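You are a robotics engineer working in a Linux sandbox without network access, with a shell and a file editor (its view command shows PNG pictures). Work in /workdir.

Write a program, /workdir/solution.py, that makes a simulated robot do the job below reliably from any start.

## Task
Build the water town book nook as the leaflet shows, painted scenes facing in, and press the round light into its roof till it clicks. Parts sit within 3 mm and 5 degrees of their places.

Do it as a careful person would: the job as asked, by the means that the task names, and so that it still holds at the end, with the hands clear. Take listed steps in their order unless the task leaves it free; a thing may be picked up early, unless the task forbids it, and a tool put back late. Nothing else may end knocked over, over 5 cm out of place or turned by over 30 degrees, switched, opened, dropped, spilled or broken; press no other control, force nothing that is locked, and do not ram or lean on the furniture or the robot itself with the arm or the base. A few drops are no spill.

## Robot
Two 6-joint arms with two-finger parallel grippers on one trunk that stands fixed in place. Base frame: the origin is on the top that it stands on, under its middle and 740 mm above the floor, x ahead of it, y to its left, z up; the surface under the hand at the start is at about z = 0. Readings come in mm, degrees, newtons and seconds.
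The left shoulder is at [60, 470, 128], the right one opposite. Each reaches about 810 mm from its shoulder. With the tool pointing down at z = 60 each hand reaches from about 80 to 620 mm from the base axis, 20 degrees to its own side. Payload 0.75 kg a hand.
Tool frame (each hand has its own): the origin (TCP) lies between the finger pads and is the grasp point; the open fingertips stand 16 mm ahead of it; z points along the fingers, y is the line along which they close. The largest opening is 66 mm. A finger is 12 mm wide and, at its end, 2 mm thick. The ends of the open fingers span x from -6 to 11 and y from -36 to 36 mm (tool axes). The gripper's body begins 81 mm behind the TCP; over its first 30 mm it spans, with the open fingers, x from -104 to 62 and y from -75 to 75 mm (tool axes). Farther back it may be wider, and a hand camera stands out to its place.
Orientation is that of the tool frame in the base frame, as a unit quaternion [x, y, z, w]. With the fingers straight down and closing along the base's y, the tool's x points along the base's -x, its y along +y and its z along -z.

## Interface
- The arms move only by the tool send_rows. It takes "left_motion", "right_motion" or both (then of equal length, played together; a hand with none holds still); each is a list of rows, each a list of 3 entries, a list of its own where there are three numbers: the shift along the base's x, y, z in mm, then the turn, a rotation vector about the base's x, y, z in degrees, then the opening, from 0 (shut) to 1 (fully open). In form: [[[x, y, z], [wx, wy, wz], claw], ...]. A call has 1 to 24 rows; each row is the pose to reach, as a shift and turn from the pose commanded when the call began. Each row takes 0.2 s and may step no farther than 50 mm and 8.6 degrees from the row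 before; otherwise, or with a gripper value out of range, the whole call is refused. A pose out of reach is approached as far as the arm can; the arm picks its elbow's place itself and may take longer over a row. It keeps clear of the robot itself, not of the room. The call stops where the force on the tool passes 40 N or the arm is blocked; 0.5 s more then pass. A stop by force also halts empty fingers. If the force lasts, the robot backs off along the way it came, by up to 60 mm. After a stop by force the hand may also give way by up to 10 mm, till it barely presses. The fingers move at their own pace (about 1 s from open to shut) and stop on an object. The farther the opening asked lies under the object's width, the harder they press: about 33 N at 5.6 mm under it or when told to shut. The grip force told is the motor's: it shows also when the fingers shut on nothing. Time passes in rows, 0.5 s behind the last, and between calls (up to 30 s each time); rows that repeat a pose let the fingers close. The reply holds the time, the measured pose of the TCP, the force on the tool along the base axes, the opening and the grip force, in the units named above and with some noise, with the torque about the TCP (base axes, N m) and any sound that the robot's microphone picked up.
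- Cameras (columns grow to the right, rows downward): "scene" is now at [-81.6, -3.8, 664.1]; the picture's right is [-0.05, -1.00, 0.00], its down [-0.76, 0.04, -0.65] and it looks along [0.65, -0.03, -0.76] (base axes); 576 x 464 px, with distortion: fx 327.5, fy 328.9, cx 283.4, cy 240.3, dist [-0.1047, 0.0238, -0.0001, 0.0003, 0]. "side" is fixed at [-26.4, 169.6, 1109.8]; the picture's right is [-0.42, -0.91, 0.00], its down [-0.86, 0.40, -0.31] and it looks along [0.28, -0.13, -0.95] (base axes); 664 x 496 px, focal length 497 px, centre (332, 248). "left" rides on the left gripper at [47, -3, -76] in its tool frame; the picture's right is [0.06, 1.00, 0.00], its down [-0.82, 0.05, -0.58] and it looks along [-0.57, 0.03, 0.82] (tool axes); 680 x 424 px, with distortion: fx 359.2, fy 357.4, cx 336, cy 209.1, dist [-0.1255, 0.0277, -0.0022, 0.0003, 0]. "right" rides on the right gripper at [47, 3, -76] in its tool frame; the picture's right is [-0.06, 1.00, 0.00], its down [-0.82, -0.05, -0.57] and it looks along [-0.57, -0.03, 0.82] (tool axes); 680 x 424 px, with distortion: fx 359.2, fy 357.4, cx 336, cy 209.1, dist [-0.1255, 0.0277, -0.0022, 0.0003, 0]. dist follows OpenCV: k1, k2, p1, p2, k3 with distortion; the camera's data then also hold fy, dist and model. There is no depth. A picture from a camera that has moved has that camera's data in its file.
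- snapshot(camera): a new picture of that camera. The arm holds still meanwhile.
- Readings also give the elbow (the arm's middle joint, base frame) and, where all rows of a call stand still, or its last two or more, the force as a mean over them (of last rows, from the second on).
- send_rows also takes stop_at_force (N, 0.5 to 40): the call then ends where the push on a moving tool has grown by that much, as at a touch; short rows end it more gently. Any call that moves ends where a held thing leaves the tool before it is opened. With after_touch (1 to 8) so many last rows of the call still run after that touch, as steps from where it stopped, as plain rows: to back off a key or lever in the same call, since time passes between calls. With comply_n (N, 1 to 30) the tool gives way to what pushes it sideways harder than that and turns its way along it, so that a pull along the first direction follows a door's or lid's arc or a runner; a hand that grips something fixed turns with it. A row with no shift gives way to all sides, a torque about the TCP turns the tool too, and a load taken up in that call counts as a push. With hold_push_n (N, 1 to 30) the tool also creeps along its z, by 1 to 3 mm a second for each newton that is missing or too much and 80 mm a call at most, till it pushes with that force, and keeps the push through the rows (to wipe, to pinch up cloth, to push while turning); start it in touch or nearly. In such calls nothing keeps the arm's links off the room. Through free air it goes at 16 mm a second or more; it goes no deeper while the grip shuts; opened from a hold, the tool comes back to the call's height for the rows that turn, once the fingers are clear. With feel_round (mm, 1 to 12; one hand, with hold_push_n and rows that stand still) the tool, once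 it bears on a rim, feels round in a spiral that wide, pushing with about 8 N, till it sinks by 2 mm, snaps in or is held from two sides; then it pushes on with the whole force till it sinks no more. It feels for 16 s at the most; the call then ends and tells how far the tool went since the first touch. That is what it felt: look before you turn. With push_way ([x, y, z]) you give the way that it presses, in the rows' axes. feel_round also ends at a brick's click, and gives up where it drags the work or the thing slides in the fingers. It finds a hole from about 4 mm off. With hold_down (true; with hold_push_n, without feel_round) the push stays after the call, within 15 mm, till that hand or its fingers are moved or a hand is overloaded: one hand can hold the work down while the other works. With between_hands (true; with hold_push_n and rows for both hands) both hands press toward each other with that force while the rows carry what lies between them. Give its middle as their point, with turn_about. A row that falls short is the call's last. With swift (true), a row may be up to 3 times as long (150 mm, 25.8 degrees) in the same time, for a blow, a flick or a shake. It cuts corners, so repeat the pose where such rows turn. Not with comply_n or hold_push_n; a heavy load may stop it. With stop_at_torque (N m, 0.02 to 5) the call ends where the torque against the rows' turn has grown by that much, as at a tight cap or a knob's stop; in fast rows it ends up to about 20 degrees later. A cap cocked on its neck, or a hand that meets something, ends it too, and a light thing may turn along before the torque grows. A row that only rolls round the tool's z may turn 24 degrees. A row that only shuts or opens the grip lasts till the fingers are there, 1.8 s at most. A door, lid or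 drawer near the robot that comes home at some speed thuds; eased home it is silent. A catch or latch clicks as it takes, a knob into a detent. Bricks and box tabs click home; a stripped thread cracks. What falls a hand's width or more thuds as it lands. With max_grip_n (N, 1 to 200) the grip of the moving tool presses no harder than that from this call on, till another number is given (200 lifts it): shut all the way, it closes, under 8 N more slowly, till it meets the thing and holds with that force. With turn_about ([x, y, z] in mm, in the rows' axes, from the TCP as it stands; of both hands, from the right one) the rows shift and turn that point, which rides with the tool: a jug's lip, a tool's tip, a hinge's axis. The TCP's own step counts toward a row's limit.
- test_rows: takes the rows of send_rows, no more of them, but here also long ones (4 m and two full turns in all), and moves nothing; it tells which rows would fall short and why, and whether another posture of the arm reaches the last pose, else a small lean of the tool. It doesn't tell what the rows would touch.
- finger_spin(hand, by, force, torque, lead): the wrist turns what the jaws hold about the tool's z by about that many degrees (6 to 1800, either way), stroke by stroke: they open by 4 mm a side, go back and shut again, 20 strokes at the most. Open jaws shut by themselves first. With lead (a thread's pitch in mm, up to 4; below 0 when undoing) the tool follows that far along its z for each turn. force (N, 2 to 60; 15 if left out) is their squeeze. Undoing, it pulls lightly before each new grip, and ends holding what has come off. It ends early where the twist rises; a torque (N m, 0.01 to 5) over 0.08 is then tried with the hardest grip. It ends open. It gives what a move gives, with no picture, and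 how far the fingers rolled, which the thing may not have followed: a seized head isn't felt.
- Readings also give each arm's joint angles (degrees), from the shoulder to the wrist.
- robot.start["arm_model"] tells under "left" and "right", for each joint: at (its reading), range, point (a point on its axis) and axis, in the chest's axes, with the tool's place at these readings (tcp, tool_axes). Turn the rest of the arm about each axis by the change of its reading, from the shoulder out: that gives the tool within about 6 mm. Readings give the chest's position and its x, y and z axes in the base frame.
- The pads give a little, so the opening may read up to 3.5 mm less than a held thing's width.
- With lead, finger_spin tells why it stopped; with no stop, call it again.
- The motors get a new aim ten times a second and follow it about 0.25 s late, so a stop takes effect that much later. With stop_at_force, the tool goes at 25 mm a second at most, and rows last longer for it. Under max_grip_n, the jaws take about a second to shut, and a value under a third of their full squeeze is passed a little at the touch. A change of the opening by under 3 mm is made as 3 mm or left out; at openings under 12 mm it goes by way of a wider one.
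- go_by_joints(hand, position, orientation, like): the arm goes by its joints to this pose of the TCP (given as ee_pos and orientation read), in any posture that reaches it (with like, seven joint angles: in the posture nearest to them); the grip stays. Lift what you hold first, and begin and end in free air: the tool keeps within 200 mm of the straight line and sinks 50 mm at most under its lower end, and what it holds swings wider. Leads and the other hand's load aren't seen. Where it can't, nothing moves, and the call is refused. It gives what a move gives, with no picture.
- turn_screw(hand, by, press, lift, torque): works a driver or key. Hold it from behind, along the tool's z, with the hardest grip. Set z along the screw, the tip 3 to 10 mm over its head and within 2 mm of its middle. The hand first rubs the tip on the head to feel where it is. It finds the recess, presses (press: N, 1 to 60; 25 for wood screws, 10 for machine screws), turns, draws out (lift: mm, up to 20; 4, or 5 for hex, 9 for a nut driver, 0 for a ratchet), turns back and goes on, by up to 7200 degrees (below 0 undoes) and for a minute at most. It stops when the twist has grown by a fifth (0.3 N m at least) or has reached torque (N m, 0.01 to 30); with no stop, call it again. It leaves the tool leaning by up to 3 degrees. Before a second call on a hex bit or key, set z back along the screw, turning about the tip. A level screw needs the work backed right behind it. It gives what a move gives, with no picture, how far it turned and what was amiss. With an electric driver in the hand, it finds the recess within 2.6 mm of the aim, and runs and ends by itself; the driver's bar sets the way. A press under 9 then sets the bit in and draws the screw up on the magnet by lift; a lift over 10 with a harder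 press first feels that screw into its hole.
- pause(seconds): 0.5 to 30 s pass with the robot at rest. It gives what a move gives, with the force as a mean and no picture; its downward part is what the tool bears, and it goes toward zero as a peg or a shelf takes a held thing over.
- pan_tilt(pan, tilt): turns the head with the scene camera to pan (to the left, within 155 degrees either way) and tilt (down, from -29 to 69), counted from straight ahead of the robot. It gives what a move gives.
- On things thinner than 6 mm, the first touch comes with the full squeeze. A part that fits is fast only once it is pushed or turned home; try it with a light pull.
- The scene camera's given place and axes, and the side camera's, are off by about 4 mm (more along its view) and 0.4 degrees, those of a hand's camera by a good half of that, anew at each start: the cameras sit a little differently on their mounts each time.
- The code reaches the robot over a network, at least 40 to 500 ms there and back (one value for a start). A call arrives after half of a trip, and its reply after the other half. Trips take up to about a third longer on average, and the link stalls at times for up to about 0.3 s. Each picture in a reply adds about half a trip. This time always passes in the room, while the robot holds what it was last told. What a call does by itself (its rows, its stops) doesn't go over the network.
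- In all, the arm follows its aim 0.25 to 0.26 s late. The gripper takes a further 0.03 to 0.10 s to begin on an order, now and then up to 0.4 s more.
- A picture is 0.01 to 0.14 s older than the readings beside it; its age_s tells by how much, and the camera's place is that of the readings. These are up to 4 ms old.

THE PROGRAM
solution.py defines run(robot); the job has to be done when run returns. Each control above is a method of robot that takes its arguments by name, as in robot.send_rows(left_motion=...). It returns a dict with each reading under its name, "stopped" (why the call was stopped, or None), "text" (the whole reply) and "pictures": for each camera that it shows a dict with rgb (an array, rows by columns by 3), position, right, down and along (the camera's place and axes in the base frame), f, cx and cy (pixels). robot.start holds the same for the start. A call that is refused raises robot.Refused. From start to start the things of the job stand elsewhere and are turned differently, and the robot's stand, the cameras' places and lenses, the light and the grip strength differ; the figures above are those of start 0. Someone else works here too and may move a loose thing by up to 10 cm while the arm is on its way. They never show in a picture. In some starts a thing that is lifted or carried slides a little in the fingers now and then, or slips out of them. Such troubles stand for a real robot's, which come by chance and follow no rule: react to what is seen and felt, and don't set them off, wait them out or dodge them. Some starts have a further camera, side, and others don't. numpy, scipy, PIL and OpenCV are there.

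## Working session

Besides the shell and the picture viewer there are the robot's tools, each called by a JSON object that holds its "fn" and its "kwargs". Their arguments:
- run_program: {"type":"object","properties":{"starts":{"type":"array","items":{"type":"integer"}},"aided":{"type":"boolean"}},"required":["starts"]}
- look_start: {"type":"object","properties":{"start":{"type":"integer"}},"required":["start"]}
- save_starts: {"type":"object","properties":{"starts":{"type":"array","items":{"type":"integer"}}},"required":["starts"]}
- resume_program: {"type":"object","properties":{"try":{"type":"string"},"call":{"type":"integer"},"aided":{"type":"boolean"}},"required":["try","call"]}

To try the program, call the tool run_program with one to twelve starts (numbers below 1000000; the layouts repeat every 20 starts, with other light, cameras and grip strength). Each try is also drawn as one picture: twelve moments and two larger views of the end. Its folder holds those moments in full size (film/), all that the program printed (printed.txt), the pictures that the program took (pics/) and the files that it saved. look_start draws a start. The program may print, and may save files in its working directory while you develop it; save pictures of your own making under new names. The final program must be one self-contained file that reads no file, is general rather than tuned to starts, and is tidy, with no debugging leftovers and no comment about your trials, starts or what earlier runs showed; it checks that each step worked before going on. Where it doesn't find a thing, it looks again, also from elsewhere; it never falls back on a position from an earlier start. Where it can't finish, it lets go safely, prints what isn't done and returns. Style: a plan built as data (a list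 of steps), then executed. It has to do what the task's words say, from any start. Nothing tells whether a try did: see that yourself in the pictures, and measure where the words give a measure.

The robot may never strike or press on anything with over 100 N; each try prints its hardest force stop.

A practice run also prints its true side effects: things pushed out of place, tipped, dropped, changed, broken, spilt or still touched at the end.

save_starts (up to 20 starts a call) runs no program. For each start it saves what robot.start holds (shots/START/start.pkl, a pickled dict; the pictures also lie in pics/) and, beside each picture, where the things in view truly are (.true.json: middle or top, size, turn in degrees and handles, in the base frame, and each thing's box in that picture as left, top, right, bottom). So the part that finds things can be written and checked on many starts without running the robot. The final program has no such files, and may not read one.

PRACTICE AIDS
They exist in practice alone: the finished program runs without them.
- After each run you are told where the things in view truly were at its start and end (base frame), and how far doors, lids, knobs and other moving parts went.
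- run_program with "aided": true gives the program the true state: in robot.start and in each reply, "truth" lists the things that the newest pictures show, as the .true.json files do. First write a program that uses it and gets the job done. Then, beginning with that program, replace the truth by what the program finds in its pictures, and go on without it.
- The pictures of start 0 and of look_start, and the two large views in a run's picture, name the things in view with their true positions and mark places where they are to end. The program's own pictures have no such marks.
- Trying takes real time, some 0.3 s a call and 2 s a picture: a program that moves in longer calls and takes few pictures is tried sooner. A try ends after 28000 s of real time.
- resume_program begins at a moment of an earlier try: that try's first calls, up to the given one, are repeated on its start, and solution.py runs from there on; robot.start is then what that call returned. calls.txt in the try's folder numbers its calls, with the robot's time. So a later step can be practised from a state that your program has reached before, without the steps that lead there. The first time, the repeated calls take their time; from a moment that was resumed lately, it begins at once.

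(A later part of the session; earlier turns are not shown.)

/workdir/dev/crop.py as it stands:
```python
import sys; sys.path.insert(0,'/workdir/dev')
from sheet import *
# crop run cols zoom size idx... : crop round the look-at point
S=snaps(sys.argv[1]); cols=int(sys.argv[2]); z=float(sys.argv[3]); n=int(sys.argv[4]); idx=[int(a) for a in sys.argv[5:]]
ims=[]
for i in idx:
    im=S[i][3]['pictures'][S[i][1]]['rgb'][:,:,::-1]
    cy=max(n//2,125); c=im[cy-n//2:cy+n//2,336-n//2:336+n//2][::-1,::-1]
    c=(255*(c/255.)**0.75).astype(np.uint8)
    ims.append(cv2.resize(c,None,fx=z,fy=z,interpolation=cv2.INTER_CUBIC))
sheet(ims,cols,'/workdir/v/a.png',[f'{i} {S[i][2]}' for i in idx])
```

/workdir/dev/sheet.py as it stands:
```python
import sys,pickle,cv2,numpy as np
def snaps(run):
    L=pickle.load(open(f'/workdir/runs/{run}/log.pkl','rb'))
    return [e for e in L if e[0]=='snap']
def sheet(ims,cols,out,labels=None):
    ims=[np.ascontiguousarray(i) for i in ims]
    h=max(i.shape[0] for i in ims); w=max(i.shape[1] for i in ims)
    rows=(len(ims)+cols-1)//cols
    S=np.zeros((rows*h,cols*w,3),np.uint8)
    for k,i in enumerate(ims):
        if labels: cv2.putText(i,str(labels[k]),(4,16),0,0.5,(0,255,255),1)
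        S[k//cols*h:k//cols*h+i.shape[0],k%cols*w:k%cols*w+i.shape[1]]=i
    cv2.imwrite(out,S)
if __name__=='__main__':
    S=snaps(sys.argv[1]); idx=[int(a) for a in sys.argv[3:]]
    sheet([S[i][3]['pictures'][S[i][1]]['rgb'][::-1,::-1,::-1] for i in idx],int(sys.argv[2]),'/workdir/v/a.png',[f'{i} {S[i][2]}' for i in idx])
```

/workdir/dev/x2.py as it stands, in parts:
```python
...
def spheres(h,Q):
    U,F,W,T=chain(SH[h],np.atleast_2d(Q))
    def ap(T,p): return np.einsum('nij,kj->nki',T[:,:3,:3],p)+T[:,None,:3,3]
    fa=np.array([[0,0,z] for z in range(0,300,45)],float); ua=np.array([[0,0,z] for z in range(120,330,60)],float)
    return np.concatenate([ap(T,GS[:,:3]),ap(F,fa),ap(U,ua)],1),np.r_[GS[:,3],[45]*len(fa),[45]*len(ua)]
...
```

View /workdir/v/a.png

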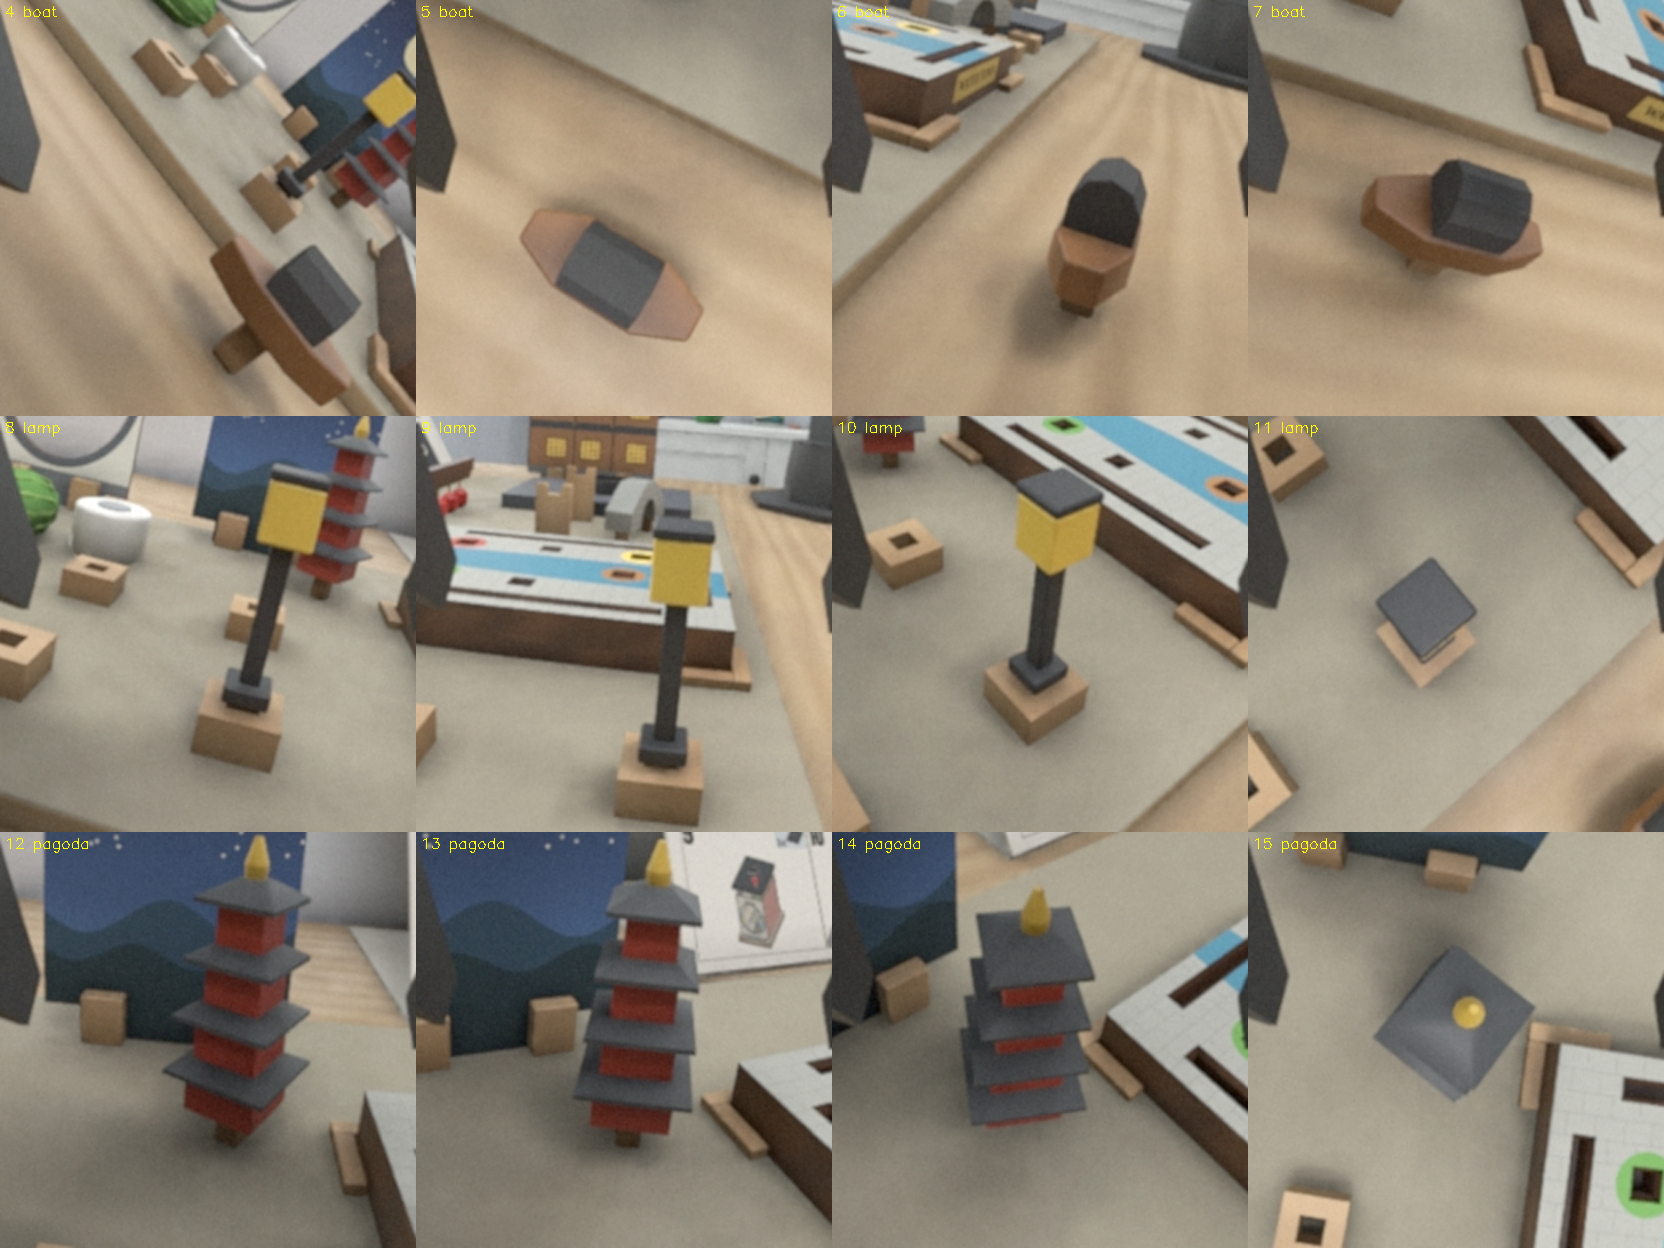

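```bash
cd /workdir; python3 dev/crop.py 004_start3 4 1.6 260 16 17 18 19 20 21 22 23 26 27 28 25; cp v/a.png v/b.png; python3 dev/crop.py 004_start0 4 1.6 260 9 10 11 12 14 15 16 17 20 21 22 31
```

```text
(no output)
```

View /workdir/v/b.png

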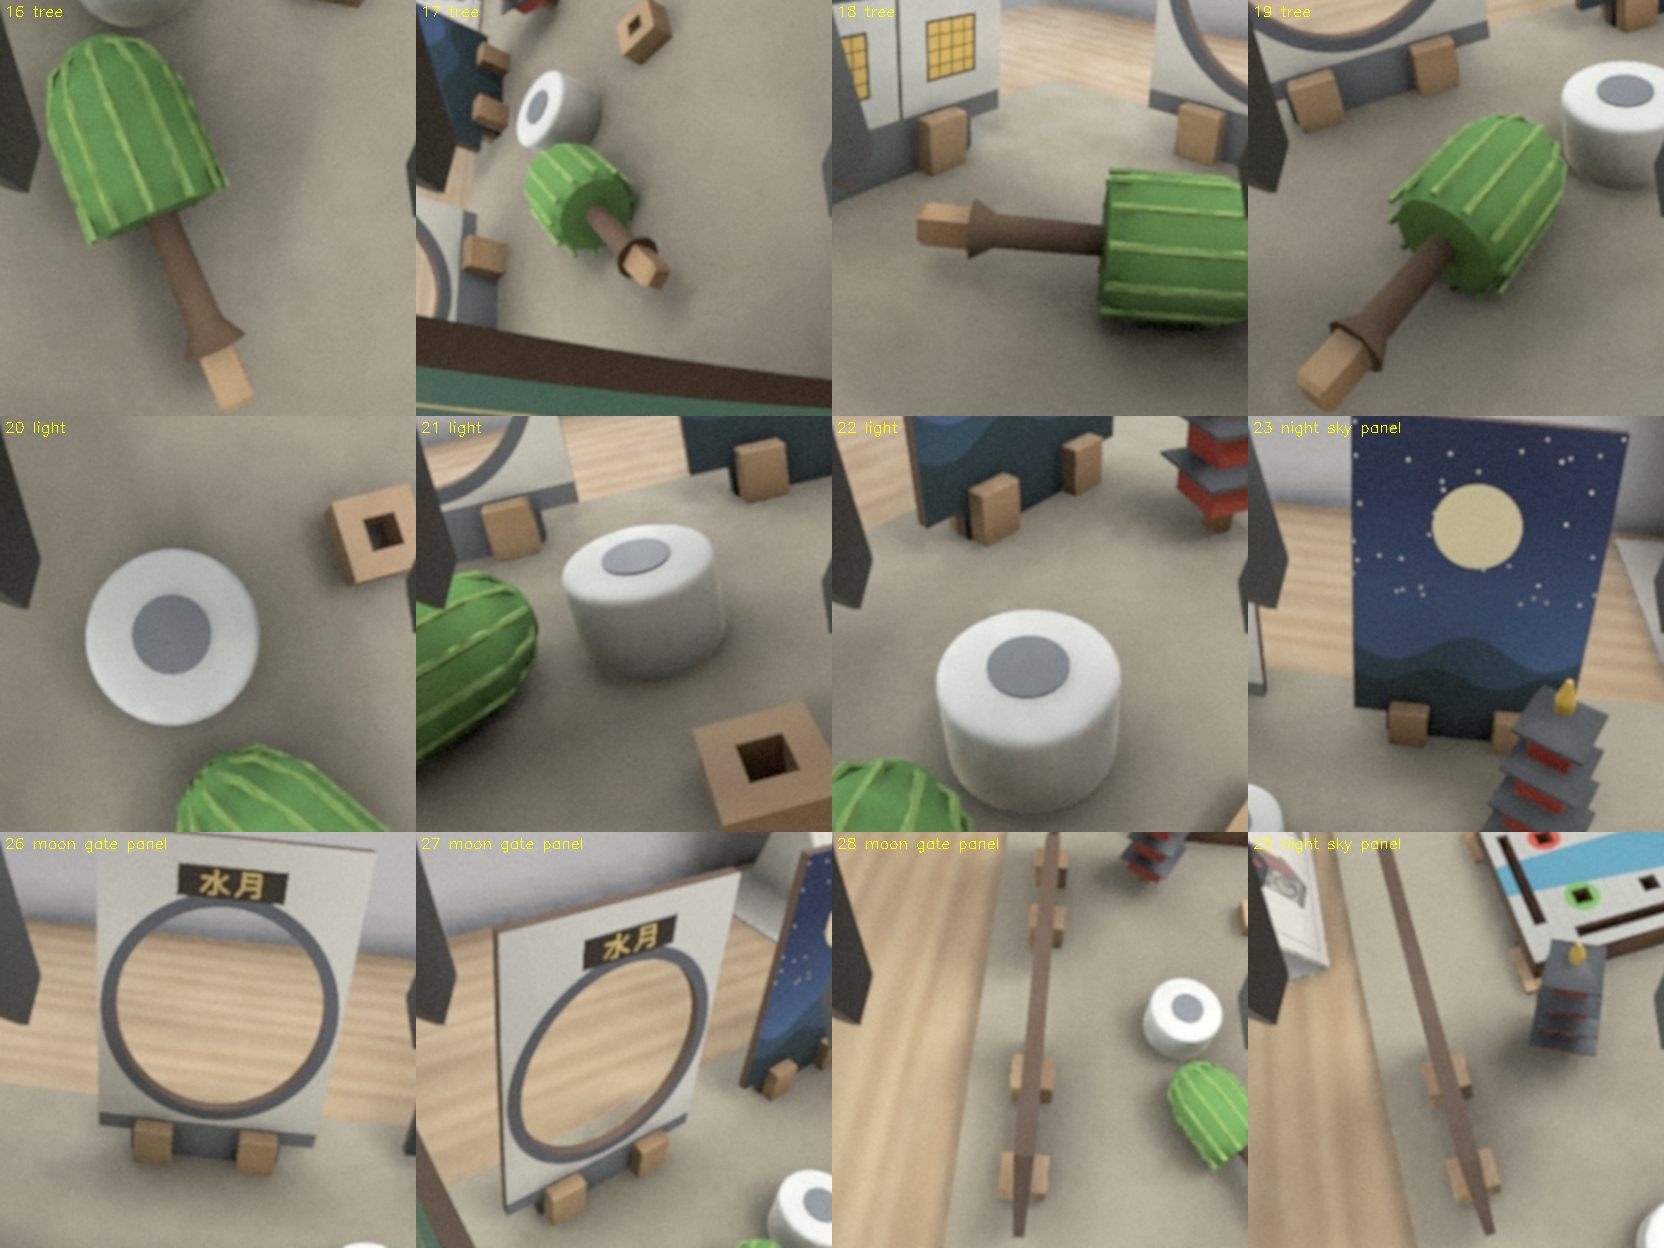

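View /workdir/v/a.png

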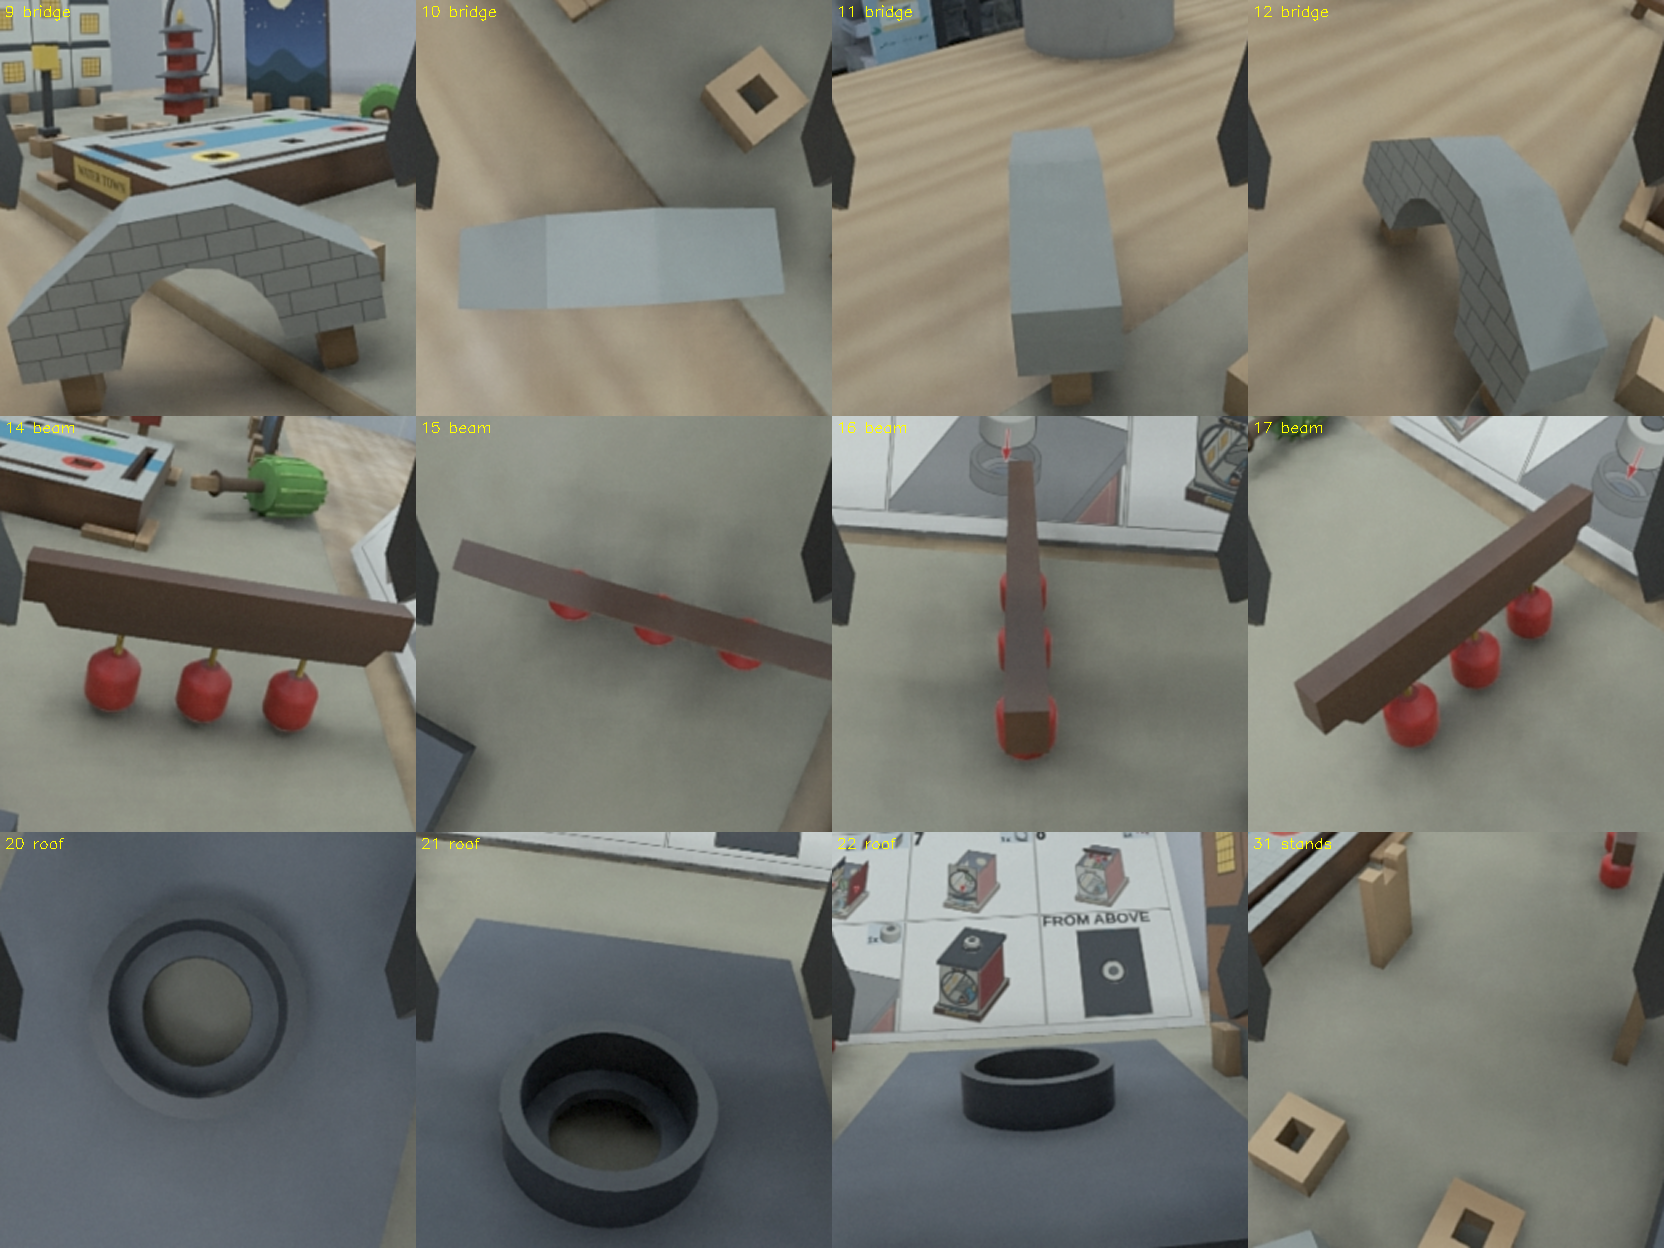

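```bash
cd /workdir; python3 - <<'E'
import sys; sys.path.insert(0,'/workdir/dev')
from sheet import *
A=snaps('004_start0');B=snaps('004_start3');C=snaps('004_start1')
def g(e):
    im=e[3]['pictures'][e[1]]['rgb'][::-1,::-1,::-1]
    return (255*(im/255.)**0.7).astype(np.uint8)
sheet([g(e)[60:,100:580] for e in (A[24],A[25],A[26],B[30],B[31],A[19])],3,'v/a.png')
sheet([g(e)[100:,100:580] for e in (C[1],C[2],C[3],C[5],C[6],C[7])]+[cv2.resize(g(C[i]),(480,300)) for i in (0,4)],3,'v/b.png')
E
```

```text
(no output)
```

View /workdir/v/a.png

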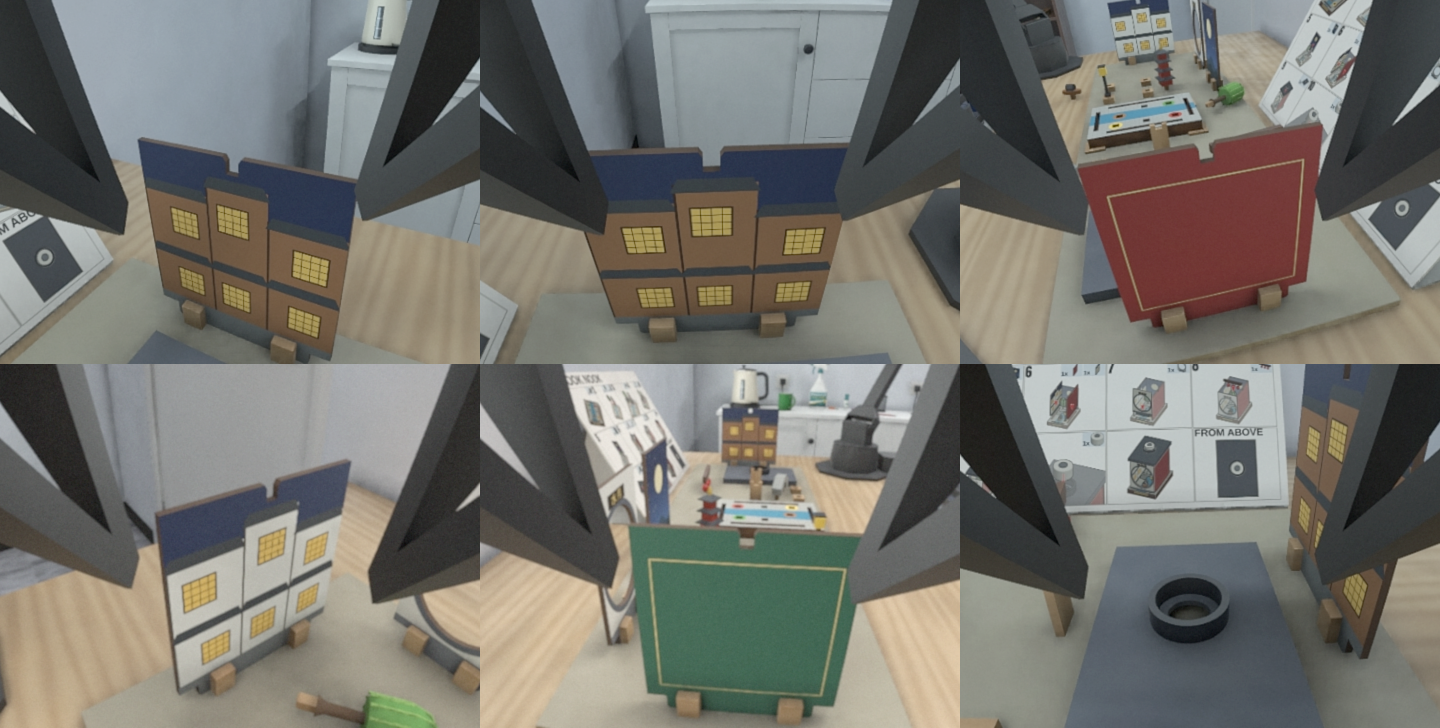

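View /workdir/v/b.png

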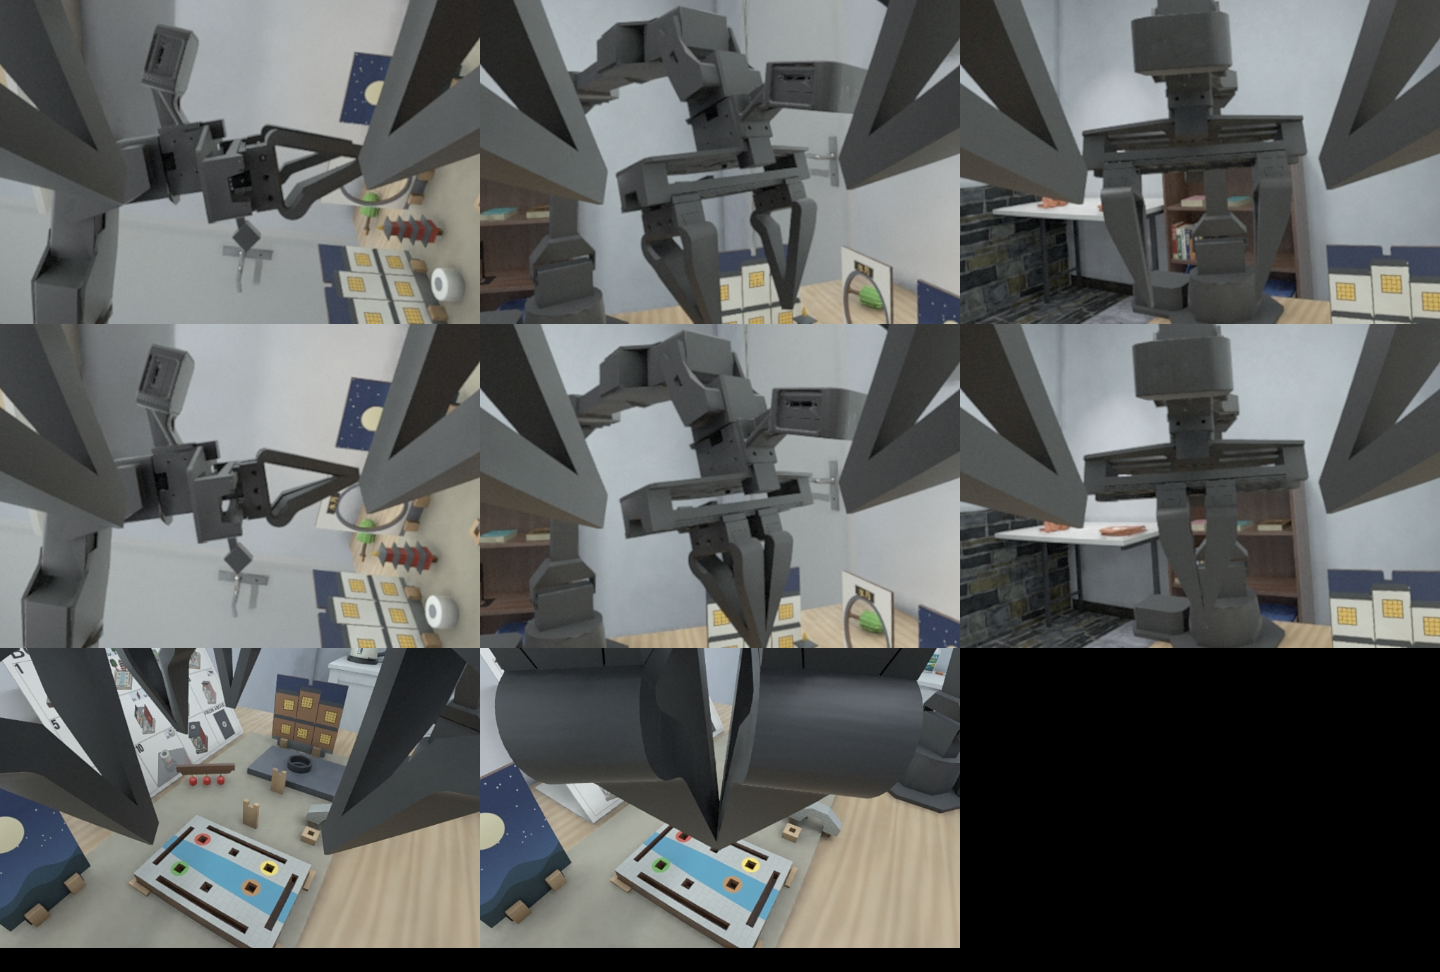

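```bash
cd /workdir
python3 - <<'E'
import sys; sys.path.insert(0,'/workdir/dev')
from sheet import *
A=snaps('004_start0')
def rect(e,z,x0,x1,y0,y1,s):
    p=e[3]['pictures'][e[1]]
    X,Y=np.meshgrid(np.arange(x1,x0,-1/s),np.arange(y1,y0,-1/s),indexing='ij')
    P=np.stack([X,Y,0*X+z],-1)-p['position']
    c=P@np.array([p['right'],p['down'],p['along']]).T
    uv=cv2.projectPoints(c.reshape(-1,3),np.zeros(3),np.zeros(3),np.array([[p['f'],0,p['cx']],[0,p['fy'],p['cy']],[0,0,1]]),p['dist'])[0].reshape(X.shape+(2,)).astype(np.float32)
    im=cv2.remap(np.ascontiguousarray(p['rgb'][:,:,::-1]),uv,None,cv2.INTER_CUBIC)
    cv2.rectangle(im,(int((y1-27)*s),int((x1-410)*s)),(int((y1+97)*s),int((x1-230)*s)),(255,0,255),1)
    return im
B=snaps('004_start3')
sheet([rect(e,31,200,440,-125,55,2) for e in A[:5]+B[:3]],4,'v/a.png')
E
```

```text
(no output)
```

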